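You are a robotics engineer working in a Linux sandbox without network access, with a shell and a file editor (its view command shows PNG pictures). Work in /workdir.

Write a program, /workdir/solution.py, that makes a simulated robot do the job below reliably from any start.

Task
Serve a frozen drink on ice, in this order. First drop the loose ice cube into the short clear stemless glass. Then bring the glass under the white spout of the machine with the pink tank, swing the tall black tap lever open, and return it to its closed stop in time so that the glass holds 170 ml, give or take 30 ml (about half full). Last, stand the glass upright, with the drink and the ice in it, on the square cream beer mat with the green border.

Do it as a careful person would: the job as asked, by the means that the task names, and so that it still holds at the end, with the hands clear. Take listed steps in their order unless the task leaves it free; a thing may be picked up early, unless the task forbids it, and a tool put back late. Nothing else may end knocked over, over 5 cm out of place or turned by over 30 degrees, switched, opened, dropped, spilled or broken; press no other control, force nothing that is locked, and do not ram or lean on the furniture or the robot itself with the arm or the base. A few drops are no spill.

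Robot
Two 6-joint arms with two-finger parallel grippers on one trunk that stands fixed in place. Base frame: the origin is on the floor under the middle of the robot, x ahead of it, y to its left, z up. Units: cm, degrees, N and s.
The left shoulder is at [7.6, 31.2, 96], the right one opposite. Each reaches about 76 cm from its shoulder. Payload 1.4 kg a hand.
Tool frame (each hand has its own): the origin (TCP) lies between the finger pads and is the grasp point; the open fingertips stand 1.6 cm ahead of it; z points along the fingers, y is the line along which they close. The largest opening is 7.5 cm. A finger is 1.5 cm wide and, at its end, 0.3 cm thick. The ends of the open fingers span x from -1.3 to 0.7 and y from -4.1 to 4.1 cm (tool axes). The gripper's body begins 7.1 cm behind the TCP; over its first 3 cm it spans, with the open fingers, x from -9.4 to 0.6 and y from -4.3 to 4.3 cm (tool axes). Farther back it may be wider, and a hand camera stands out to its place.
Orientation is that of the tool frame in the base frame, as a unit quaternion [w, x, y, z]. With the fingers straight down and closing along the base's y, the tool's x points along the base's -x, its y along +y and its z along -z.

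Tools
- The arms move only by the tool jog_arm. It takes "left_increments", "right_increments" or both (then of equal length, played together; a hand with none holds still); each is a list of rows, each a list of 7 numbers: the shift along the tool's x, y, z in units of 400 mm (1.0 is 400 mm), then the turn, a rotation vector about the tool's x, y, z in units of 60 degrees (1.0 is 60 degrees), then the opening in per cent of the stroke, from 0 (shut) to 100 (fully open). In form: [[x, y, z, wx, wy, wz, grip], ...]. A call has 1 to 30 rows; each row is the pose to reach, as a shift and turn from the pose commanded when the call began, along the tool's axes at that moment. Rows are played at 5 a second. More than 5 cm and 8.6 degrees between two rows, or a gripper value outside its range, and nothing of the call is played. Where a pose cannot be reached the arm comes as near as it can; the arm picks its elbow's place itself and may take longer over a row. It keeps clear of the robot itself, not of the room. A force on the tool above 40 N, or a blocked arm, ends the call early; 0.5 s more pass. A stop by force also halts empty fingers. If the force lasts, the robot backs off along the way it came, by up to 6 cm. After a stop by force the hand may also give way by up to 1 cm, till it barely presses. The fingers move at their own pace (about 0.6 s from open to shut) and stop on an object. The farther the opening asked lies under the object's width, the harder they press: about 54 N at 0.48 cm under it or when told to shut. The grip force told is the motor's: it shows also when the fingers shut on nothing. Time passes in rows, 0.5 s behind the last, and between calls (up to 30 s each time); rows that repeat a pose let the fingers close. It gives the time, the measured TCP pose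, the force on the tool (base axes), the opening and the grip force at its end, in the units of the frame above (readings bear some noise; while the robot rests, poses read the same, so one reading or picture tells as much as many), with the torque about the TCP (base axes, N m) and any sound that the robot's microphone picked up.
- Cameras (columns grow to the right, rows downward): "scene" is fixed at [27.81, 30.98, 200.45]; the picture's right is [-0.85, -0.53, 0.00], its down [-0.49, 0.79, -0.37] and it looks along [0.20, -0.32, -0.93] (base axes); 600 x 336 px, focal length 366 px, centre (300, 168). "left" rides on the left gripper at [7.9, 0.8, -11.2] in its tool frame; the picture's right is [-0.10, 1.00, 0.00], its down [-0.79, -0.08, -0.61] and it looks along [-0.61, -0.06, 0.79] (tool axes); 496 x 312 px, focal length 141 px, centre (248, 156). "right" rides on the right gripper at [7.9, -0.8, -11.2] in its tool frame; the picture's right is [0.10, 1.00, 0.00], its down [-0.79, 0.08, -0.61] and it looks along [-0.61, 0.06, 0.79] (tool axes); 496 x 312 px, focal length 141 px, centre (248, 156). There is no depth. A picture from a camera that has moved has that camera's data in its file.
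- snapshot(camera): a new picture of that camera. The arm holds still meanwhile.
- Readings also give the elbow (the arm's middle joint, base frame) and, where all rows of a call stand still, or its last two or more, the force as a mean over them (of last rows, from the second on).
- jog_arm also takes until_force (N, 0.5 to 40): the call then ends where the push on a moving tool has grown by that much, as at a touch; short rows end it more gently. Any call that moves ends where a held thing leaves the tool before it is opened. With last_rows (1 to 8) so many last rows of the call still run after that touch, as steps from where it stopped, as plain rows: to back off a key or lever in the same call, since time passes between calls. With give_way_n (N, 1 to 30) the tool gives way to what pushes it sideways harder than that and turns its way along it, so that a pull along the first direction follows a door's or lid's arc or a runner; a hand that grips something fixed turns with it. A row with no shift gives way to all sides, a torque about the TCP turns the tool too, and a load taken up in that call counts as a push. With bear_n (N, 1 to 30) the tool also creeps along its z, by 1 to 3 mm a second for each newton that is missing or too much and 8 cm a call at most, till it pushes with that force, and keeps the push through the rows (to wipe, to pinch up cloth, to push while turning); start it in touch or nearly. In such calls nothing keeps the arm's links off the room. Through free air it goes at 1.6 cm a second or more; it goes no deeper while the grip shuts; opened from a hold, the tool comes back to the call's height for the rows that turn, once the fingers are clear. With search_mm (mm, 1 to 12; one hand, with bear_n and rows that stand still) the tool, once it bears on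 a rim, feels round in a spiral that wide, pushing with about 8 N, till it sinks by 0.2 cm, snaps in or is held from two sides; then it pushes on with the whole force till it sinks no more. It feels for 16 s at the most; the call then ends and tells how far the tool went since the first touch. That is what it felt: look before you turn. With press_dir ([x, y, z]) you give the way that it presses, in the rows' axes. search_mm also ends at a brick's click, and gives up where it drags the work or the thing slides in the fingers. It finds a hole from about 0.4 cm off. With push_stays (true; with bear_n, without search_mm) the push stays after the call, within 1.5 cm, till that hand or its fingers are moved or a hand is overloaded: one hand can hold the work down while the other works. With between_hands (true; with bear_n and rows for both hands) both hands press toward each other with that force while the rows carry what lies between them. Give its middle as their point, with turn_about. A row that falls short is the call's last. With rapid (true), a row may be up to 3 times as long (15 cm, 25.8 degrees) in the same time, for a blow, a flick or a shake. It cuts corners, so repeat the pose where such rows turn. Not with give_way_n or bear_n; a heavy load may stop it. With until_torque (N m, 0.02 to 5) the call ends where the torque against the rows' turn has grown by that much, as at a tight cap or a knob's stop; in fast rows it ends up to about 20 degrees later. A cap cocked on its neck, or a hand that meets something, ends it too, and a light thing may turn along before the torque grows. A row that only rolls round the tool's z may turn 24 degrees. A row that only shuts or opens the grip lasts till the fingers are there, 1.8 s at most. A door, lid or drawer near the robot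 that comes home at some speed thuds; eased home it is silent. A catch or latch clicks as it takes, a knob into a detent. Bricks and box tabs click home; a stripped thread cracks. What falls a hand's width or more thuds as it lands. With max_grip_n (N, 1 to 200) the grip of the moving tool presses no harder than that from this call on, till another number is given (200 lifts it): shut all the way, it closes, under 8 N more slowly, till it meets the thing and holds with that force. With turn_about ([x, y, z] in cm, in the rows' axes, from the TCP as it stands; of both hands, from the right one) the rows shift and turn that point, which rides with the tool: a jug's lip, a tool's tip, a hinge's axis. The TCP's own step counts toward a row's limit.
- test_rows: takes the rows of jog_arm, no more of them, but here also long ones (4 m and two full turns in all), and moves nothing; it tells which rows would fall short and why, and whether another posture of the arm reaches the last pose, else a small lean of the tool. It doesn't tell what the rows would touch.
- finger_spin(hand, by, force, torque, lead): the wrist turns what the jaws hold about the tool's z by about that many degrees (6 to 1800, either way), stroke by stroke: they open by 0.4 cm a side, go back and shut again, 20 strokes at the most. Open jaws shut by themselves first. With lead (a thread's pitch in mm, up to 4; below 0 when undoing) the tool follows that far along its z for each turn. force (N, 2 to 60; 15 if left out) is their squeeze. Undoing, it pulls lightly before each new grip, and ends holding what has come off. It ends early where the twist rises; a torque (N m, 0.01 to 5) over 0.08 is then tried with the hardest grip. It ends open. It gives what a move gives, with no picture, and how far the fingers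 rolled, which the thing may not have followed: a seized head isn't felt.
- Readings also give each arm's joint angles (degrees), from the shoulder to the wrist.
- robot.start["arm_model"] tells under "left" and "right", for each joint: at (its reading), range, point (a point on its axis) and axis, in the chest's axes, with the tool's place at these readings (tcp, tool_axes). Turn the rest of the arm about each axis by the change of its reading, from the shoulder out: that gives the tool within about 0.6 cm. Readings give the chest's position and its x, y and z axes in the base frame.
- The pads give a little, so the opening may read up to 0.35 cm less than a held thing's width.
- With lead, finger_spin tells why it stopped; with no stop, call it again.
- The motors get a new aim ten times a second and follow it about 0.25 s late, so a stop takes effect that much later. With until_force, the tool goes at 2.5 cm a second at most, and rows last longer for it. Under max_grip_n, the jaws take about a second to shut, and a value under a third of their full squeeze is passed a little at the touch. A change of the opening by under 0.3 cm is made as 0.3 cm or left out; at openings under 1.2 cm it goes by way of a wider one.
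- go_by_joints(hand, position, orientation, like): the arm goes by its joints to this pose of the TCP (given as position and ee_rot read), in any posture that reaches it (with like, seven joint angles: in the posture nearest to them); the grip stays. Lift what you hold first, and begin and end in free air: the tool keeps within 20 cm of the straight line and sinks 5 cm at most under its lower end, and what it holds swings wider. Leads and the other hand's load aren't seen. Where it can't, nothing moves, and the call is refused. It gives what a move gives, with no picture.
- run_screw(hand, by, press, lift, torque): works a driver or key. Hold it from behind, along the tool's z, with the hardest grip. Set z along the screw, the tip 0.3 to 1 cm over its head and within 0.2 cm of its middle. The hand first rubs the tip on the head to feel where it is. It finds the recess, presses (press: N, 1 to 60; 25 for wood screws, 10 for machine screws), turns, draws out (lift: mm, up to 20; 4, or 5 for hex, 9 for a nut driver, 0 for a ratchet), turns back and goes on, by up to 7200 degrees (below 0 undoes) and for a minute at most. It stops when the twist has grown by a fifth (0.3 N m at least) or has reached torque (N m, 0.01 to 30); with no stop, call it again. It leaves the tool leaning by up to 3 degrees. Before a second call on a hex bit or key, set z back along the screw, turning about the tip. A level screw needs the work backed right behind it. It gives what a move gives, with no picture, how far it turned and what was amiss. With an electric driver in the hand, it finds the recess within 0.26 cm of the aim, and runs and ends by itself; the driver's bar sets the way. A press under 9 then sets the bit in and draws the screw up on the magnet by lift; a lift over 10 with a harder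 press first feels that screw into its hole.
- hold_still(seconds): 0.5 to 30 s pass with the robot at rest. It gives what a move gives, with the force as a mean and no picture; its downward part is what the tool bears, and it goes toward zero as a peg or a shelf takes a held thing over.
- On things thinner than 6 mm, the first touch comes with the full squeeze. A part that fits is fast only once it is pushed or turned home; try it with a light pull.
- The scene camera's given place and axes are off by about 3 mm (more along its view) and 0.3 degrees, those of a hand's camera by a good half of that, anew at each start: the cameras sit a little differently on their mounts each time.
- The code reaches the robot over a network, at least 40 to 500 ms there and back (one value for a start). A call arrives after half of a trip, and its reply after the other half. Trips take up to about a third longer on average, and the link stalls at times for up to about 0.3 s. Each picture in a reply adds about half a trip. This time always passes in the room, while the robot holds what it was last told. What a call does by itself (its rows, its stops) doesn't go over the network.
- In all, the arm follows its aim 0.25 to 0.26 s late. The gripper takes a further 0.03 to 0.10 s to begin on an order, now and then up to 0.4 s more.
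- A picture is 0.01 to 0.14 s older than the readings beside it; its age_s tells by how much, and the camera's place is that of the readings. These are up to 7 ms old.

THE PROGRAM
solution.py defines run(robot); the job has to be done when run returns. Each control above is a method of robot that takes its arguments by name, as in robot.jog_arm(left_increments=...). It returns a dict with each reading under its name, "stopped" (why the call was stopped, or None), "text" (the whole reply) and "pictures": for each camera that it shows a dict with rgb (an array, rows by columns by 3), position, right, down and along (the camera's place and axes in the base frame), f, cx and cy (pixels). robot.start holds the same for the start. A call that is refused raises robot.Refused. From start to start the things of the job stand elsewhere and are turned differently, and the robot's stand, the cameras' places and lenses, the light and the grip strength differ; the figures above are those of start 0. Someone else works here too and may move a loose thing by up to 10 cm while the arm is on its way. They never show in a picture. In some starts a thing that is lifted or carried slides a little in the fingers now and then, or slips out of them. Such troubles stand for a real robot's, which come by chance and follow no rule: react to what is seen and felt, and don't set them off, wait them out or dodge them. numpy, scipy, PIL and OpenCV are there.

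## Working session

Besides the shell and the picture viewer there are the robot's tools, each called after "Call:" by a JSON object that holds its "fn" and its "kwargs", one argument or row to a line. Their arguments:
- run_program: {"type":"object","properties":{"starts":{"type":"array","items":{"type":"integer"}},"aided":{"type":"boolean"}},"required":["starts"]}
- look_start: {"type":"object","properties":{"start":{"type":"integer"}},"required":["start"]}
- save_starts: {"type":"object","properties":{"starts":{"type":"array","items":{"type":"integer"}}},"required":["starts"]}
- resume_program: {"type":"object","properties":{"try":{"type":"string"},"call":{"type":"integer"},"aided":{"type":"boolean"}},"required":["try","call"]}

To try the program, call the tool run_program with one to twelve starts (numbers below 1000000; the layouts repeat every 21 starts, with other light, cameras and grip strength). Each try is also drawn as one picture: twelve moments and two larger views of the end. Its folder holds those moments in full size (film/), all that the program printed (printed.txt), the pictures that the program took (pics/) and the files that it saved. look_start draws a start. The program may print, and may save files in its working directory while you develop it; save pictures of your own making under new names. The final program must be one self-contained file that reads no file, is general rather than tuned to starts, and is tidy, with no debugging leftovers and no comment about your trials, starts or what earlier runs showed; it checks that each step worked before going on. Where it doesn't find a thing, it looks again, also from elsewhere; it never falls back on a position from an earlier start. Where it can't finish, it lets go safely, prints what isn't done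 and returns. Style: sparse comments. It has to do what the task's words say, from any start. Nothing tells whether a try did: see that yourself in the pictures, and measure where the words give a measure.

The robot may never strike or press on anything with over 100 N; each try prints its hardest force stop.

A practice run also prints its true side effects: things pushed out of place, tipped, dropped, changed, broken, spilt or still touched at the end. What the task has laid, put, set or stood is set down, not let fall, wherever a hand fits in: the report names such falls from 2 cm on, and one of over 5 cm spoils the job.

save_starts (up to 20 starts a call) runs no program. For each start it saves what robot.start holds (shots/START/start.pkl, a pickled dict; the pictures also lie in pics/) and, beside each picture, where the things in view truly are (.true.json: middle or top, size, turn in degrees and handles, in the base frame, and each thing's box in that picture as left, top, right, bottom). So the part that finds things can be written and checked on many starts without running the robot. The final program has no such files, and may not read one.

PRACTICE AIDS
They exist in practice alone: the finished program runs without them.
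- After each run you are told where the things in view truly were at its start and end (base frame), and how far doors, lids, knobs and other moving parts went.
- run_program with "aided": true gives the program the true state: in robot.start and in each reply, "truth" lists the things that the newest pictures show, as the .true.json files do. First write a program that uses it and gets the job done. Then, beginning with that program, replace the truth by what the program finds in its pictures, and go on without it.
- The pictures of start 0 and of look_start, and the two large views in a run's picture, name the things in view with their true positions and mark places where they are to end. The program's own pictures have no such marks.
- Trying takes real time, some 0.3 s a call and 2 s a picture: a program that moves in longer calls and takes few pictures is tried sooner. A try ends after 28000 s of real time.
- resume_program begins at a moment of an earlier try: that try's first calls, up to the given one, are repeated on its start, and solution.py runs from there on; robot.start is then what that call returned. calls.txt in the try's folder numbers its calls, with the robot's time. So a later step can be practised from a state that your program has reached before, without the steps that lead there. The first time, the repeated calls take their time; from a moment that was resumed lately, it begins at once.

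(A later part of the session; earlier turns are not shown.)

View /workdir/runs/035_start122/film.png

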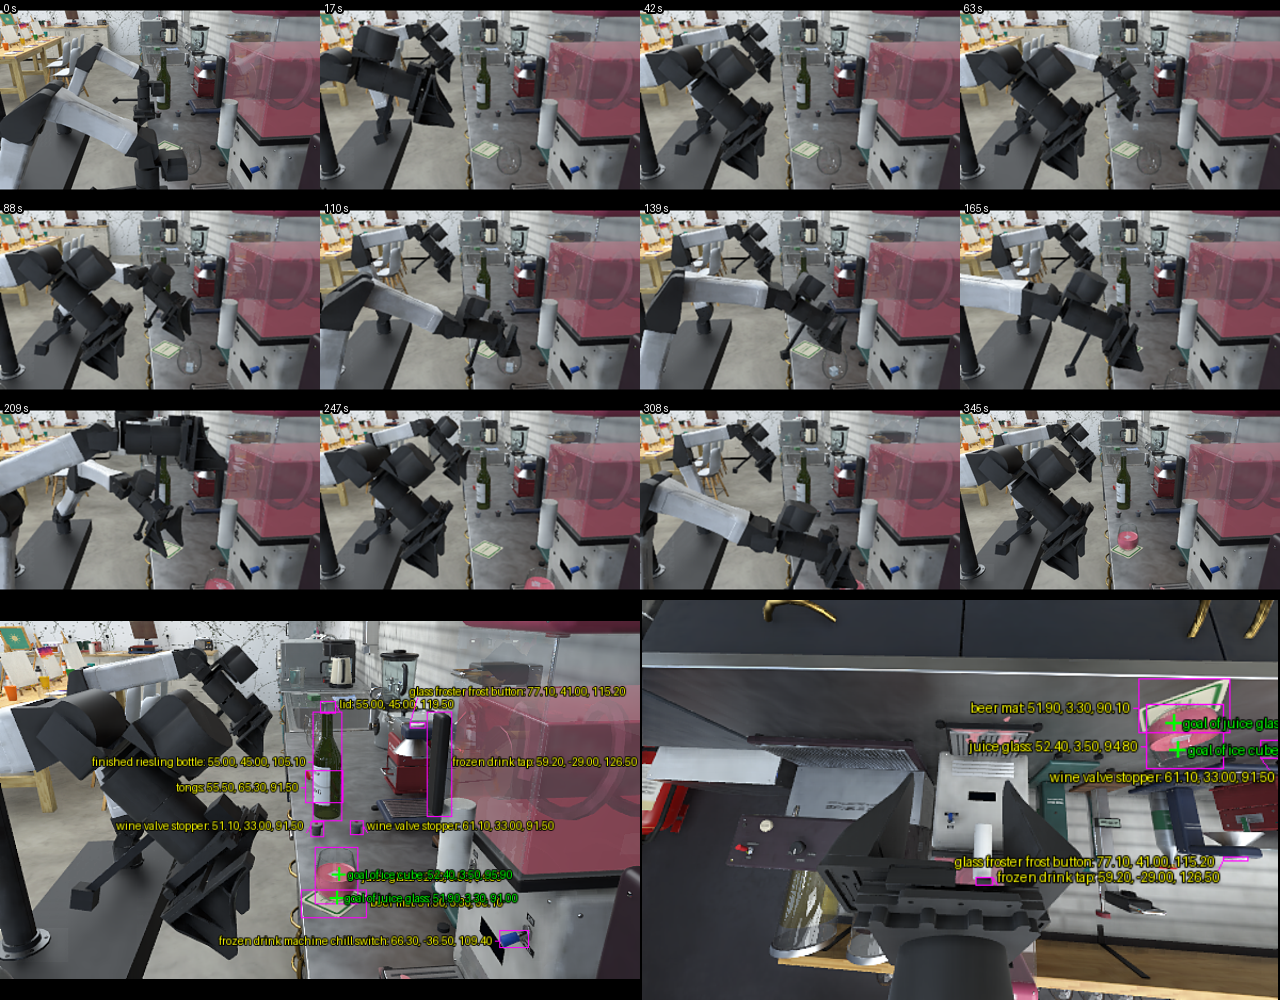

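```bash
cd /workdir && ls && ls dev && cat dev/mk.sh && wc -l dev/a_see.py dev/b_act.py && cat dev/b_act.py
```

```text
dev
out
pics
runs
shots
solution.py
start0
__pycache__
a_see.bak
a_see.py
b_act.bak
b_act.py
bot.py
c_trace.py
collect.py
crop.py
cv.sh
data.py
drop.py
ev.py
fitd.py
fitprof.py
gaps.py
gl.py
gv.py
lev.py
lib.py
lib2.py
lib3.py
manh.py
mk.sh
mt.py
off.py
ov.py
pics.py
pnp.py
probe.py
see.py
sheet.py
si.py
st.py
sum.py
t.py
t2.py
tab.py
tr.sh
tray.py
util.py
v.py
wid.py
#!/bin/sh
cd /workdir/dev
if [ "$1" = final ]; then cat a_see.py b_act.py > ../solution.py; else cat a_see.py b_act.py c_trace.py > ../solution.py; fi
cd ..; python3 -c "import solution" && wc -l solution.py
  380 dev/a_see.py
  800 dev/b_act.py
 1180 total


# The arms

OPEN = 7.5
HAND = np.array([  # balls about the half-open fingers, the body and the camera: tool x, y, z and radius
    *[[x, side * y, z, r] for side in (-1, 1) for x, y, z, r in (
        (-0.3, 2.4, 0.6, 1.0), (-1.0, 2.6, -2.5, 1.5), *[(x, 4.1, -5.6, 1.1) for x in (-0.4, -2, -4, -6, -8.6)])],
    [-4.4, 0, -10, 6.0], [8.5, 0.8, -12, 2.8], [3, 0, -13, 3.0]])
TWISTS = grid(*[span(8, 1)] * 3)


class Setback(Exception):
    """A step went wrong, and may be tried again."""


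def drawn_back(place, heading, x):
    """The place, drawn back against the heading till it lies no farther out than x."""
    ahead = toward(heading)
    return place[:3] - ahead * max(place[0] - x, 0) / max(ahead[0], 0.5)


class Arm:
    """Takes and gives true poses: the motors' readings are set right by what the hand's camera sees."""

    def __init__(self, robot, side):
        self.robot, self.side = robot, side
        self.inward = -1 if side == 'left' else 1
        self.foot = np.array([6.0, -30.0 * self.inward, 0.0])
        self.reading = robot.start
        self.sent = self.read()
        self.twist = np.eye(3)
        self.votes = np.zeros(len(TWISTS))
        self.rise, self.rise_weight = 0.0, 0.0
        self.trim, self.sag = np.zeros(6), 0.0
        self.opening = OPEN
        self.holding = None
        self.parked = self.astray = False

    def read(self):
        w, *xyz = self.reading[self.side + '_ee_rot']
        return np.array(self.reading[self.side + '_position'], float), Rotation.from_quat([*xyz, w]).as_matrix()

    def pose(self):
        position, axes = self.read()
        return position + UP * self.rise, axes @ self.twist

    def for_motors(self, position, axes):
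        out = toward(self.bearing(position))
        return (position + self.trim[:3] + self.sag * (UP + 0.33 * out) - UP * self.rise,
                turn(self.trim[3:] + 1.6 * self.sag * np.cross(out, UP)) @ axes @ self.twist.T)

    def width(self):
        return self.reading[self.side + '_grip_width']

    def bearing(self, place):
        return heading_of(place[:3] - self.foot)

    def reaches(self, position, axes, stretch=50.6):
        """Whether the pose leaves the elbow bent, for a straight arm shakes, and the wrist within its range."""
        axes = axes @ self.twist.T
        wrist = position - UP * (96 + self.rise) - self.foot - 16.65 * axes[:, 2] - 4.4 * axes[:, 0]
        out = toward(heading_of(wrist))
        pointing = unit(np.array([axes[:, 2] @ out, axes[2, 2]]))
        r, z = np.array([wrist @ out - 2, wrist[2]]) - 7.4 * pointing
        if not 13 < np.hypot(r, z) < stretch:
            return False
        bend = np.arccos((r * r + z * z - 26.4 ** 2 - 25.22 ** 2) / (2 * 26.4 * 25.22))
        forearm = np.arctan2(r, z) - np.arctan2(25.22 * np.sin(bend), 26.4 + 25.22 * np.cos(bend)) + bend
        return abs(np.degrees(np.arctan2(*pointing) - forearm) - 13.76) < 84

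    def post(self, inward, distance, height, pitch):
        heading = self.inward * inward
        return self.foot + toward(heading) * distance + UP * height, facing(heading, pitch)

    def play(self, poses, **options):
        origin, axes = self.sent
        rows = [[*(p - origin) @ axes / 40, *degrees_of(axes.T @ r) / 60, self.opening / OPEN * 100] for p, r in poses]
        self.reading = self.robot.jog_arm(**{self.side + '_increments': np.array(rows).tolist()}, **options)
        self.sent, self.parked = poses[-1], False
        if self.reading['stopped'] or 'out of reach' in self.reading['text']:
            self.sent, self.trim, self.astray = self.read(), np.zeros(6), True
            raise Setback(f"the {self.side} arm {self.reading['stopped'] or 'fell short'}")

    def glide(self, pose, pace=3.0, corners=()):
        (start, axes), (end, end_axes) = self.sent, self.for_motors(*pose)
        swing, points = degrees_of(axes.T @ end_axes), np.array([start, *corners, end])
        way = np.r_[0, np.linalg.norm(np.diff(points, axis=0), axis=1).cumsum()]
        count = min(int(1.5 * max(way[-1], np.linalg.norm(swing) / 2) / pace) + 2, 30)
        t = np.arange(1, count + 1) / count
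        self.play([(np.array([np.interp(u * way[-1], way, c) for c in points.T]), axes @ turn(swing * u))
                   for u in t * t * (3 - 2 * t)])

    def travel(self, pose):
        if pose is None:
            raise Setback(f'the {self.side} arm cannot reach')
        self.trim = np.zeros(6)
        self.glide(pose)

    def come_to(self, pose):
        """Lines up over the counter's edge first, so that the hand goes in lengthwise."""
        if pose is not None:
            position, axes = pose
            if position[0] > EDGE + 4 and abs((self.pose()[0] - position) @ axes[:, 1]) > 6:
                self.travel((drawn_back(position, heading_of(axes[:, 2]), EDGE + 4), axes))
        self.travel(pose)

    def reach(self, pose, tolerance=0.25, pace=2.0, via=()):
        """Goes there, and makes up for friction: the hand stays low on its way up or inward, high on its way down."""
        corners = [self.for_motors(*corner)[0] for corner in via]
        start, end = (via[-1] if via else self.pose())[0], pose[0]
        climb = end[2] - start[2] if abs(end[2] - start[2]) > 0.25 * apart(start, end) else 0
        inward = apart(start, self.foot) - apart(end, self.foot)
        self.trim[2] = min(np.clip(climb, -0.5, 0.8) + np.clip(inward, 0, 0.6), 0.9)
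        self.glide(pose, pace, corners)
        limit = np.repeat([2.0, 4.0], 3)
        for _ in range(4):
            position, axes = self.pose()
            miss = np.r_[pose[0] - position, degrees_of(pose[1] @ axes.T)]
            if np.linalg.norm(miss[:3] * [1, 1, 0.7]) < tolerance and np.linalg.norm(miss[3:]) < 2.5:
                break
            self.trim = np.clip(self.trim + 0.9 * miss, -limit, limit)
            self.glide(pose, 1.0)

    def grip(self, opening, force=40):
        self.opening = opening
        self.play([self.sent] * 4, max_grip_n=force)
        return self.width()

    def rest(self):
        for _ in range(5):
            before = self.read()[0]
            self.reading = self.robot.hold_still(seconds=0.5)
            if np.linalg.norm(self.read()[0] - before) < 0.12:
                break

    def unfold(self):
        inward = self.inward * self.bearing(self.read()[0])
        self.travel(self.post(inward, 27, 104, 72))
        self.travel(self.post(inward / 2, 28, 107, 66))
        self.park()

    def withdraw(self):
        position, axes = self.pose()
        heading = heading_of(axes[:, 2])
        if position[0] > EDGE - 3 and position[2] < COUNTER + 10:
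            position[2] = COUNTER + 12
            while position[0] > EDGE and not self.reaches(position, axes):
                position -= toward(heading)
            self.travel((position, axes))
        if position[0] > EDGE + 4:
            position[2] = max(position[2], COUNTER + 14)
            self.travel((drawn_back(position, heading, EDGE), axes))

    def park(self):
        if self.parked:
            return
        self.withdraw()
        self.travel(self.post(-6, 31, 111, 50))
        if self.astray:  # a stop has left the motors' aim unknown
            position, (*xyz, w) = self.sent[0].tolist(), Rotation.from_matrix(self.sent[1]).as_quat().tolist()
            self.reading = self.robot.go_by_joints(hand=self.side, position=position, orientation=[w, *xyz])
        self.parked, self.astray = True, False

    def look(self, calibrate=True):
        if calibrate:
            self.rest()
        view = View(self.robot.snapshot(camera=self.side)['pictures'][self.side])
        position, axes = self.read()
        if calibrate:
            normals, lengths = view.line_planes()
            self.square_up(normals @ axes, lengths, axes)
        error = axes @ self.twist @ axes.T
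        view.eye = position + error @ (view.eye - position) + UP * self.rise
        view.axes = view.axes @ error.T
        return view

    def square_up(self, normals, lengths, axes):
        """Finds the hand's true tilt: most lines in the room run along the base's axes."""
        first = not self.votes.any()
        off = np.abs(np.einsum('qij,nj->qni', axes @ turn(TWISTS), normals)).min(2)
        self.votes += np.exp(-0.5 * (off / 0.014) ** 2) @ lengths
        best = TWISTS[self.votes.argmax()]
        known = not first and np.linalg.norm(best - degrees_of(self.twist)) < 2.5
        prior = self.twist if known else turn(best)
        twist, firmness = prior, 2000 if known else 50
        for blurry in (0.02, 0.015, 0.01, 0.01, 0.007, 0.007, 0.007):
            seen = normals @ twist.T
            along = axes[np.abs(seen @ axes.T).argmin(1)]
            miss, slope = (seen * along).sum(1), np.cross(seen, along)
            weight = lengths * np.minimum(lengths, 60) / (1 + (miss / blurry) ** 2) ** 2
            pull = slope.T @ (weight * miss) + firmness * np.radians(degrees_of(twist @ prior.T))
            step = np.linalg.solve(slope.T @ (slope * weight[:, None]) + firmness * np.eye(3), pull)
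            twist = turn(-np.degrees(step)) @ twist
        self.twist = twist

    def level_by(self, view, seen, height, weight):
        """Sets the arm's height right by a thing whose height is known, and gives the thing's place after that."""
        self.rise_weight = min(self.rise_weight, 2.0) + weight
        shift = (height - seen[2]) * weight / self.rise_weight
        self.rise += shift
        view.eye = view.eye + UP * shift
        return np.r_[seen[:2], seen[2] + shift, seen[3:]]


# The job

GRIP_HEIGHT = 7.6
CARRY_GAP = 1.5
CARRY_PITCH = {'left': 25, 'right': 21}
SHUT, WIDE = -6, 35
POSTS = [(20, 39, 115, 45), (10, 33, 113, 50), (2, 42, 113, 48), (32, 44, 113, 42)]


def surest(found, least, lead=1.0):
    """The best candidate's pose, if it is good enough and well ahead of those elsewhere."""
    if not found or found[0][0] < least:
        return None
    score, pose = found[0]
    return None if any(apart(p, pose) > 3 and s * lead > score for s, p in found[1:]) else pose


def swung(grip, angle):
    """The hand's pose once it has pulled the lever over by this angle."""
    swing, handle = turn([0, -angle, 0]), HANDLE - PIVOT
    return grip[0] - handle + swing @ handle, swing @ grip[1]


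def shows_ice(view, glass, least, within=1.5):
    """Whether the cube is seen at the bottom of the glass."""
    sight = unit(glass + 1.7 * UP - view.eye)
    return any(score > least and np.linalg.norm(np.cross(ice[:3] - view.eye, sight)) < within
               for score, ice in find_ice(view, glass, within, glass[2] + 0.5))


class Job:
    def __init__(self, robot):
        self.robot = robot
        self.left, self.right = Arm(robot, 'left'), Arm(robot, 'right')
        self.machine = self.glass = self.mat = self.bottle = None
        self.level, self.iced = 0.0, False
        self.cube = self.ice_way = self.hang = self.pitch = self.first_width = self.lever = None
        self.setbacks = 0

    def other(self, arm):
        return self.right if arm is self.left else self.left

    def use(self, arm):
        self.other(arm).park()
        return arm

    # Places and ways

    def tray_gap(self, place):
        return np.linalg.norm(np.maximum(abs(place[..., :2] - self.machine[:2]) - TRAY_HALF, 0), axis=-1)

    def floor(self, place):
        return COUNTER + TRAY * (self.tray_gap(place) == 0)

    def standing(self, place):
        return np.r_[place[:2], self.floor(place)]

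    def leeway(self, place, heading, half_width):
        """The gap between the tall things and the lane that a hand needs on its way to the place."""
        things = KEEP_OFF + [*self.machine[:2], 0, 0]
        if self.bottle is not None:
            things = np.vstack([things, [*self.bottle[:2], BOTTLE_RADIUS(0), 4]])
        offset = things[:, :2] - place[:2]
        ahead = offset @ toward(heading)[:2] - things[:, 3]
        aside = abs(offset @ toward(heading + 90)[:2]) - half_width
        return (np.where(ahead > 0, np.hypot(ahead, np.maximum(aside, 0)), aside) - things[:, 2]).min()

    def aim(self, arm, place):
        straight = arm.bearing(place)
        swerves = span(25 if self.tray_gap(place) > 0 else 0, 2.5)
        return straight + max(swerves, key=lambda s: min(self.leeway(place, straight + s, 6.3), 2) - 0.04 * abs(s))

    def pointing_at(self, arm, place, back, up, steepest, flattest, stretch=50.6):
        """A pose short of the place and over it, as steep as the arm can; None if it can't."""
        heading = self.aim(arm, place)
        position = place[:3] - back * toward(heading) + UP * up
        poses = ((position, facing(heading, pitch)) for pitch in range(steepest, flattest - 1, -1))
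        return next((pose for pose in poses if arm.reaches(*pose, stretch)), None)

    # Looking round

    def locate(self, name, find, first, post=0):
        """Looks over the counter from one place after another till the thing shows."""
        posts = np.roll(POSTS, -post - self.setbacks // 2, 0)
        for arm in (first, self.other(first)):
            self.use(arm).withdraw()
            for post in posts:
                arm.travel(arm.post(*post))
                place = find(arm.look())
                if place is not None:
                    return place
        arm.park()
        place = find(View(self.robot.snapshot(camera='scene')['pictures']['scene']))
        if place is None:
            raise Setback(f'the {name} is not to be seen')
        return place

    def see_glass(self, view, near=None, radius=12.0):
        floor = COUNTER if near is None else self.floor(near)
        if self.level > 2.5:
            return surest(find_drink(view, near, radius, floor), 0.55)
        found = find_glass(view, near, radius, floor)
        glass = surest(found, 0.33, 1.2)
        if glass is None and self.iced:  # against clutter the glass is faint, but the cube in it shows
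            return next((place for score, place in found if score > 0.15 and shows_ice(view, place, 0.6)), None)
        return glass

    def locate_glass(self):
        def find(view):
            place = self.see_glass(view)
            if place is None and self.setbacks:
                place = self.see_glass(view, self.machine, 6)
            return None if place is None else view.at_height(place + 4 * UP, self.floor(place) + 4) - 4 * UP
< truncated lines 377-511 >
            if apart(end, self.glass) > 1 or end is place:
                self.convey(arm, end, 0.4 if end is place else 0.9)
            if arm.width() < 6.3:
                raise Setback('the glass slips')

    def set_down(self, arm):
        pose = self.hold_pose(arm, self.glass, self.glass[2] - 0.6)
        arm.trim[2] = 0
        arm.glide(pose, 0.6)
        arm.trim, arm.sag = np.zeros(6), 0.0
        arm.glide(pose, 0.6)
        position, axes = arm.pose()
        arm.holding = None
        arm.grip(OPEN)
        arm.glide((position + 3.2 * UP - 0.5 * axes[:, 2], axes), 1.5)
        arm.glide((position + 4.5 * UP - 6 * toward(heading_of(axes[:, 2])), axes))

    def free_spot(self, avoid):
        """A bare place that both arms reach."""
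        arm = self.use(self.left)
        arm.withdraw()
        arm.travel(arm.post(*POSTS[0]))
        view = arm.look()
        edges = np.linalg.norm(step_field(np.log(view.rgb[..., 1] + 20), 0.1)[0], axis=2)
        places = grid(self.machine[0] - SET_BACK + np.arange(6.5, 16), np.arange(-12, 14), [COUNTER])
        clutter = view.sample(edges, places[:, None] + grid(span(4, 0.5), span(4, 0.5), [0])).max(1)
        cost = np.maximum(apart(places, self.left.foot), apart(places, self.right.foot)) + 15 * clutter
        cost += 5 * np.maximum(7 - self.tray_gap(places), 0) + 3 * np.maximum(13 - apart(places, avoid), 0)
        return places[cost.argmin()]

    def move_aside(self, arm, avoid):
        spot = self.free_spot(avoid)
        self.sight_glass(arm)
        self.take_glass(arm)
        self.carry(arm, spot)
        self.set_down(arm)

    # The ice

    def ice_poses(self, ice):
        """The poses to look, to aim and to grip: square to the cube and clear of the glass. None if there are none."""
        arm, best = self.left, (-np.inf, None)
        for swerve, pitch in grid(span(50, 5), np.arange(34, 61, 2)):
            heading = arm.bearing(ice) + swerve
            axes = facing(heading, pitch)
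            grip = ice[:3] + 0.9 * UP - toward(heading) * (0.55 if pitch > 38 else 1.1)
            places = grip + 11 * UP - 9 * toward(heading), grip - 4 * axes[:, 2] + UP, grip
            if not all(arm.reaches(place, axes, 50.7) for place in places):
                continue
            balls = np.array([*places, (places[0] + places[1]) / 2])[:, None] + HAND[:, :3] @ axes.T
            gaps = np.hypot(np.maximum(apart(balls, self.glass) - 3.8, 0),
                            np.maximum(balls[..., 2] - COUNTER - GLASS_HEIGHT, 0)) - HAND[:, 3]
            gap = min(gaps.min(), self.leeway(ice, heading, 5.1), 2)
            askew = abs((heading - ice[3] + 45) % 90 - 45)
            merit = 25 * gap - max(askew - 8, 0) - 0.4 * abs(swerve) - 0.7 * abs(pitch - 54)
            if gap > 0.3 and merit > best[0]:
                best = merit, [(place, axes) for place in places]
        return best[1]

    def sight_ice(self, near, weight):
        view = self.left.look()
        ice = surest(find_ice(view, near), 0.76 if self.setbacks > 1 else 0.82)
        if ice is None:
            raise Setback('the ice cube is not where it was')
        if apart(ice, near) < 3:
            ice = self.left.level_by(view, ice, COUNTER + ICE / 2, weight)
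        return view.at_height(ice, COUNTER + ICE / 2)

    def take_ice(self, ice):
        arm = self.use(self.left)
        arm.opening = 5.0
        for _ in range(5):
            planned, poses = ice, self.ice_poses(ice)
            if poses is None:
                raise Setback('there is no way to the ice cube')
            far, near, grip = poses
            arm.come_to(far)
            ice = self.sight_ice(ice, 0.7)
            if apart(ice, planned) > 2:
                continue
            before = ice
            arm.reach((near[0] + ice[:3] - planned[:3], near[1]), 0.4)
            ice = self.sight_ice(ice, 1.5)
            if apart(ice, before) < 1:
                break
            arm.travel(far)
        else:
            raise Setback('the ice cube keeps moving')
        arm.reach((grip[0] + ice[:3] - planned[:3], grip[1]), 0.3, 1.2)
        position, axes = arm.pose()
        if not 1.9 < arm.grip(0, 20) < 3.6:
            raise Setback('the fingers missed the ice cube')
        arm.holding, self.ice_way = 'ice', (far, (position, axes))
        self.cube = (ice[:3] - position) @ axes * [1, 0, 1]
        arm.glide((position - 2 * axes[:, 2] + 2 * UP, axes), 1.5)
        lifted = drawn_back(ice, heading_of(axes[:, 2]), max(ice[0] - 4, EDGE + 4))
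        arm.travel(self.pointing_at(arm, lifted, 0, 12.5, 45, 15) or far)
        if arm.width() < 1.9:
            raise Setback('the ice cube slipped out')

    def check_ice(self):
        view = self.sight_glass(self.left)
        self.iced = shows_ice(view, self.glass, 0.68)
        return self.iced

    def drop_pose(self, glass):
        return self.pointing_at(self.left, glass, 0.5, GLASS_HEIGHT + 3, 45, 24)

    def add_ice(self):
        arm, ice = self.left, None
        if self.glass is None:
            self.locate_glass()
        if not arm.holding:
            if self.cube is not None and self.drop_pose(self.glass) and self.check_ice():
                return
            ice = self.locate_ice()
        if not self.drop_pose(self.glass + toward(arm.bearing(self.glass))) or not (arm.holding or self.ice_poses(ice)):
            self.move_aside(self.right, self.machine if arm.holding else ice)
        self.sight_glass(arm)
        if not arm.holding:
            self.take_ice(ice)
        self.hover(arm)
        pose = self.drop_pose(self.glass)
        if pose is None:
            raise Setback('the glass is out of reach')
        axes = pose[1]
        arm.reach((self.glass + UP * (GLASS_HEIGHT + 1.5) - axes @ self.cube, axes), 0.3, 1.2)
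        arm.holding = None
        arm.grip(4.2)
        arm.glide((arm.pose()[0] + 2 * UP - 2 * axes[:, 2], axes))
        arm.opening = OPEN
        if not self.check_ice():
            raise Setback('the ice cube is not in the glass')

    # The tap

    def bring_to_spout(self):
        arm = self.right
        for _ in range(3):
            self.sight_glass(arm)
            if apart(self.glass, self.machine) < 1.5:
                return
            self.take_glass(arm)
            self.carry(arm, self.machine - [0.4, 0, 0])
            self.set_down(arm)
        raise Setback('the glass is not under the spout')

    def lever_grip(self):
        """The grip with the fingers as level as the arm's reach over the whole swing allows."""
        for tilt in range(0, 26, 2):
            pose = self.machine + HANDLE, facing(0, -tilt)
            if all(self.right.reaches(*swung(pose, angle), 49.3) for angle in (SHUT, WIDE)):
                return pose
        raise Setback('the lever is out of reach')

    def take_lever(self):
        arm = self.use(self.right)
        arm.travel((self.machine + [-18, 0, 24], facing(0, 24)))
        self.face_machine()
        position, axes = self.lever_grip()
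        arm.travel((position - 6 * axes[:, 2], axes))
        arm.reach((position, axes), 0.3, 1.5)
        if not 2.5 < arm.grip(0, 20) < 3.5:
            raise Setback('the fingers missed the lever')
        arm.holding, self.lever = 'lever', arm.sent

    def swing(self, angle, wait=0, stay=0):
        """Turns the held lever to this angle, with so many rows of rest before and after."""
        now = -degrees_of(self.right.sent[1] @ self.lever[1].T)[1]
        angles = [now] * wait + [*np.linspace(now, angle, int(abs(angle - now) / 7.5) + 2)[1:]] + [angle] * stay
        self.right.play([swung(self.lever, a) for a in angles])

    def leave_lever(self):
        arm = self.right
        arm.holding = None
        arm.grip(OPEN)
        arm.glide((self.machine + HANDLE - [11, 0, 2], self.lever[1]))

    def gauge(self):
        """The amount in the glass, as the left hand sees it."""
        view, level = self.left.look(calibrate=False), max(self.level, 3)
        glass = self.glass
        for reach in (1.2, 0.3):
            score, glass = fit_drink(view, glass, level, reach)
            level = drink_level(view, glass)
        if score < 0.5:
            return 0.0
        self.glass, self.level = glass, level
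        return volume(level)

    def gauge_at_rest(self):
        """The amount, once the drink has stopped sloshing."""
        amounts = []
        while len(amounts) < 3 or (np.ptp(amounts[-3:]) > 6 and len(amounts) < 12):
            self.robot.hold_still(seconds=1.5)
            amounts.append(self.gauge())
        return np.median(amounts[-3:])

    def pour(self, amount):
        """Opens wide, throttles, watches the level, and shuts when its rise says that it is time."""
        angle, wait = 9, 0
        times, amounts = [], []
        try:
            if amount < 40:
                self.swing(WIDE, stay=2)
            self.swing(angle)
            begun = self.right.reading['clock']
            while True:
                times.append(self.robot.hold_still(seconds=0.5)['clock'])
                amounts.append(self.gauge())
                if amounts[-1] < 15 or times[-1] > begun + 60:
                    raise Setback('no drink runs into the glass')
                if len(times) < 2:
                    if amounts[0] > SERVING - 15:
                        break
                    continue
                rate, period = theilslopes(amounts, times)[0], times[-1] - times[-2]
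                if rate < 2 and times[-1] - times[0] > 5 and angle < 20:
                    angle, times, amounts = angle + 2, [], []
                    self.swing(angle)
                    continue
                rate = np.average([rate, 6], weights=[len(times) * np.var(times), 3])
                amount = np.median((amounts + rate * (times[-1] - np.array(times)))[-5:])
                remains = (SERVING - amount) / max(rate, 1) - 0.6 * period - 0.25
                if remains < period:
                    wait = int(np.clip(remains * 5, 0, 20))
                    break
        finally:
            self.swing(SHUT, wait, 3)

    def fill(self):
        if self.setbacks:
            self.bring_to_spout()
        self.take_lever()
        watcher, place = self.left, self.standing(self.glass)
        back = max(17, apart(place, watcher.foot) - 65)
        watcher.travel(self.pointing_at(watcher, place, back + 14, 14, 35, 20))
        watcher.come_to(self.pointing_at(watcher, place, back, 10, 28, 20))
        view = watcher.look()
        amount = self.gauge()
        if not (amount or self.setbacks or shows_ice(view, place, 0.6, 2.5)):
            raise Setback('the glass is no longer under the spout')
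        for _ in range(3):
            if amount > SERVING - 15:
                break
            self.pour(amount)
            amount = self.gauge_at_rest()
        self.leave_lever()
        later = self.gauge_at_rest()
        if later > amount + 10:
            raise Setback('the tap still runs')
        if later < SERVING - 25:
            raise Setback('the glass is not full enough')

    # The mat

    def sight_mat(self, arm):
        """The hand that is to carry the glass looks for itself, so that its own errors cancel."""
        self.use(arm).come_to(self.pointing_at(arm, self.mat, 13, 20, 45, 20))
        self.mat = self.see_mat(arm.look())
        if self.mat is None:
            raise Setback('the mat is not where it was')
        arm.withdraw()

    def serve(self):
        if self.glass is None:
            self.locate_glass()
        self.mat = self.locate('mat', self.see_mat, self.left)
        able = [arm for arm in (self.right, self.left) if self.can_carry(arm, self.glass)] or [self.right]
        arm = min(able, key=lambda arm: apart(self.mat, arm.foot))
        if not self.can_carry(arm, self.mat, 49):
            self.move_aside(arm, self.mat)
            arm = min((self.right, self.left), key=lambda arm: apart(self.mat, arm.foot))
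        self.sight_mat(arm)
        if not self.can_carry(arm, self.mat, 50.6):
            raise Setback('the mat is out of reach')
        self.sight_glass(arm)
        if apart(self.glass, self.mat) > 1.5:
            self.take_glass(arm)
            self.carry(arm, self.mat - 0.4 * toward(arm.bearing(self.mat)))
            self.set_down(arm)
        view = self.sight_glass(arm)
        score, mat = fit_mat(view, self.glass)
        if score < 0.4 or apart(view.at_height(mat, COUNTER + 0.15), self.glass) > 2.0:
            raise Setback('the glass is not on the mat')

    def make_safe(self):
        """Shuts the tap, stands the glass down clear of the tray's edge and draws the hands back."""
        for arm in (self.right, self.left):
            if arm.holding == 'lever':
                with suppress(Setback):
                    arm.reach(swung(self.lever_grip(), SHUT), 0.8)
                self.leave_lever()
            elif arm.holding == 'glass' and arm.width() > 5.5:
                last_stop, self.glass = self.glass, self.standing(arm.pose()[0])
                if np.ptp(self.floor(self.glass + 3.5 * toward(np.arange(0, 360, 45)))):
                    self.convey(arm, last_stop, 0.9)
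                self.set_down(arm)
            elif not (arm.holding == 'ice' and arm.width() > 1.9) and arm.opening < OPEN:
                if arm.holding == 'glass':
                    self.glass = self.standing(arm.pose()[0])
                arm.holding, arm.sag = None, 0.0
                arm.grip(OPEN)
        for arm in sorted((self.left, self.right), key=lambda arm: arm.pose()[0][2]):
            arm.park()

    def let_go(self):
        self.make_safe()
        arm = self.left
        if arm.holding == 'ice':
            far, grip = self.ice_way
            arm.come_to(far)
            arm.reach(grip, 0.5, 1.2)
            arm.holding = None
            arm.grip(5.0)
            arm.travel(far)
            arm.park()

    def attempt(self, step):
        self.setbacks = 0
        while self.setbacks < 6:
            try:
                if self.setbacks:
                    self.make_safe()
                step()
                return True
            except (Setback, self.robot.Refused) as trouble:
                print(f'Setback: {trouble}')
                self.setbacks += 1
        return False


def run(robot):
    job = Job(robot)
    steps = [('find the machine', job.survey), ('drop the ice cube into the glass', job.add_ice),
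             ('bring the glass under the spout', job.bring_to_spout), ('fill the glass', job.fill),
             ('stand the glass on the mat', job.serve)]
    while steps and job.attempt(steps[0][1]):
        steps.pop(0)
    job.attempt(job.let_go)
    amount = volume(job.level)
    if steps:
        print('Not done: ' + ', '.join(name for name, _ in steps))
    elif abs(amount - SERVING) > 30:
        print(f'Not done as asked: the glass holds about {amount:.0f} ml.')
    else:
        print(f'Served about {amount:.0f} ml on ice.')
```

```bash
cd /workdir && sed -n 372,516p dev/b_act.py
```

```text
            expected = self.standing(self.glass)
            stance = (12, 16, 28, 24) if self.tray_gap(expected) < 3 else (10, 18, 40, 20)
            arm.come_to(self.pointing_at(arm, expected, *stance))
            view = arm.look()
            self.glass = self.see_glass(view, expected)
            if self.glass is None:
                raise Setback('the glass is not where it was')
            if apart(self.glass, expected) < 3:
                self.glass = arm.level_by(view, self.glass, self.floor(self.glass), 1.0)
                return view
        raise Setback('the glass keeps moving')

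    def hover_pose(self, arm, glass):
        if arm.holding == 'ice':
            return self.pointing_at(arm, glass, 1.5, 13.4, 38, 24)
        steep = self.pointing_at(arm, glass, 1.5, 12.3, 37, 26) if self.tray_gap(glass) >= 3 else None
        return steep or self.pointing_at(arm, glass, 4, 10.8, 22, 18)

    def hover(self, arm):
        """Comes over the glass, and makes sure that it is still there."""
        for _ in range(4):
            pose = self.hover_pose(arm, self.glass)
            arm.come_to(pose)
            view = arm.look()
            if self.level > 2.5:
                score, seen = fit_drink(view, self.glass, self.level, 0.45)
                there = score > 0.55
            else:
                score, seen = view.refine(line_field(view), glass_outline, self.glass,
                                          [[(0.8, 0.1), (0.5, 0.05), (0.5, 0.05)]], 4)
                there = score > 0.1
            if there and apart(seen, self.glass) < 0.9:
                self.glass = 0.3 * self.glass + 0.7 * seen
                return
            arm.travel((pose[0] + 3 * UP - 5 * toward(heading_of(pose[1][:, 2])), pose[1]))
            self.sight_glass(arm)
        raise Setback('the glass keeps moving')

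    def can_carry(self, arm, place, stretch=49.5):
        pitch = CARRY_PITCH[arm.side]
        return bool(self.pointing_at(arm, self.standing(place), 0, GRIP_HEIGHT + 2, pitch, pitch, stretch))

    def take_glass(self, arm):
        """Takes the glass that the hand has just sighted."""
        self.hover(arm)
        pose = self.pointing_at(arm, self.glass, 0, GRIP_HEIGHT + 2.2, CARRY_PITCH[arm.side], 17)
        if pose is None:
            raise Setback('the glass is out of reach')
        arm.reach(pose, 0.4, 1.5)
        arm.reach((self.glass + UP * GRIP_HEIGHT, pose[1]), 0.22, 1.5)
        self.first_width = arm.grip(0, 38)
        if not 6.5 < self.first_width < 7.4:
            raise Setback('the fingers missed the glass')
        self.glass = self.standing(self.glass)
        self.hang, self.pitch = arm.pose()[0][2] - self.glass[2], -np.degrees(np.arcsin(pose[1][2, 2]))
        arm.holding, arm.sag = 'glass', 1.15 + volume(self.level) / 75

    def hold_pose(self, arm, place, height):
        """The pose that has the glass's foot at this height. The glass tapers, so a slide shows in the opening."""
        slide = max(self.first_width - arm.width() - 0.04, 0) / 0.38
        position = np.r_[place[:2], height + self.hang + slide]
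        return position, facing(self.aim(arm, position), self.pitch)

    def convey(self, arm, end, tolerance):
        """One leg. A glass that falls far tips, so it stays low and passes the tray's edge without a halt."""
        line = np.linspace(self.glass, end, 40)
        over = self.tray_gap(line) < 4
        low = COUNTER + CARRY_GAP
        via = [self.hold_pose(arm, brink, low + TRAY + 0.7) for brink in line[:-1][over[:-1] != over[1:]]]
        arm.trim = np.zeros(6)
        arm.reach(self.hold_pose(arm, end, low + TRAY * over[-1]), tolerance, 2.0 if via else 1.5, via)
        self.glass = self.standing(end)

    def carry(self, arm, place):
        """Keeps the tall fingers in front of the spout and the machine."""
        lane = self.machine[0] - 4
        stops = [drawn_back(end, self.aim(arm, end), lane if end[1] < self.machine[1] + 25 else np.inf)
                 for end in (self.glass, place)]
        if (self.tray_gap(self.glass) == 0) != (self.tray_gap(place) == 0):
            stops.insert(1, np.array([lane, self.machine[1] + TRAY_HALF[1] + 6.5, 0]))
        self.convey(arm, self.glass, 0.5)
        for end in [*stops, place]:
            if apart(end, self.glass) > 1 or end is place:
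                self.convey(arm, end, 0.4 if end is place else 0.9)
            if arm.width() < 6.3:
                raise Setback('the glass slips')

    def set_down(self, arm):
        pose = self.hold_pose(arm, self.glass, self.glass[2] - 0.6)
        arm.trim[2] = 0
        arm.glide(pose, 0.6)
        arm.trim, arm.sag = np.zeros(6), 0.0
        arm.glide(pose, 0.6)
        position, axes = arm.pose()
        arm.holding = None
        arm.grip(OPEN)
        arm.glide((position + 3.2 * UP - 0.5 * axes[:, 2], axes), 1.5)
        arm.glide((position + 4.5 * UP - 6 * toward(heading_of(axes[:, 2])), axes))

    def free_spot(self, avoid):
        """A bare place that both arms reach."""
        arm = self.use(self.left)
        arm.withdraw()
        arm.travel(arm.post(*POSTS[0]))
        view = arm.look()
        edges = np.linalg.norm(step_field(np.log(view.rgb[..., 1] + 20), 0.1)[0], axis=2)
        places = grid(self.machine[0] - SET_BACK + np.arange(6.5, 16), np.arange(-12, 14), [COUNTER])
        clutter = view.sample(edges, places[:, None] + grid(span(4, 0.5), span(4, 0.5), [0])).max(1)
        cost = np.maximum(apart(places, self.left.foot), apart(places, self.right.foot)) + 15 * clutter
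        cost += 5 * np.maximum(7 - self.tray_gap(places), 0) + 3 * np.maximum(13 - apart(places, avoid), 0)
        return places[cost.argmin()]

    def move_aside(self, arm, avoid):
        spot = self.free_spot(avoid)
        self.sight_glass(arm)
        self.take_glass(arm)
        self.carry(arm, spot)
        self.set_down(arm)

    # The ice

    def ice_poses(self, ice):
        """The poses to look, to aim and to grip: square to the cube and clear of the glass. None if there are none."""
        arm, best = self.left, (-np.inf, None)
        for swerve, pitch in grid(span(50, 5), np.arange(34, 61, 2)):
            heading = arm.bearing(ice) + swerve
            axes = facing(heading, pitch)
            grip = ice[:3] + 0.9 * UP - toward(heading) * (0.55 if pitch > 38 else 1.1)
            places = grip + 11 * UP - 9 * toward(heading), grip - 4 * axes[:, 2] + UP, grip
            if not all(arm.reaches(place, axes, 50.7) for place in places):
                continue
            balls = np.array([*places, (places[0] + places[1]) / 2])[:, None] + HAND[:, :3] @ axes.T
            gaps = np.hypot(np.maximum(apart(balls, self.glass) - 3.8, 0),
                            np.maximum(balls[..., 2] - COUNTER - GLASS_HEIGHT, 0)) - HAND[:, 3]
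            gap = min(gaps.min(), self.leeway(ice, heading, 5.1), 2)
            askew = abs((heading - ice[3] + 45) % 90 - 45)
            merit = 25 * gap - max(askew - 8, 0) - 0.4 * abs(swerve) - 0.7 * abs(pitch - 54)
            if gap > 0.3 and merit > best[0]:
                best = merit, [(place, axes) for place in places]
        return best[1]

    def sight_ice(self, near, weight):
        view = self.left.look()
        ice = surest(find_ice(view, near), 0.76 if self.setbacks > 1 else 0.82)
        if ice is None:
```

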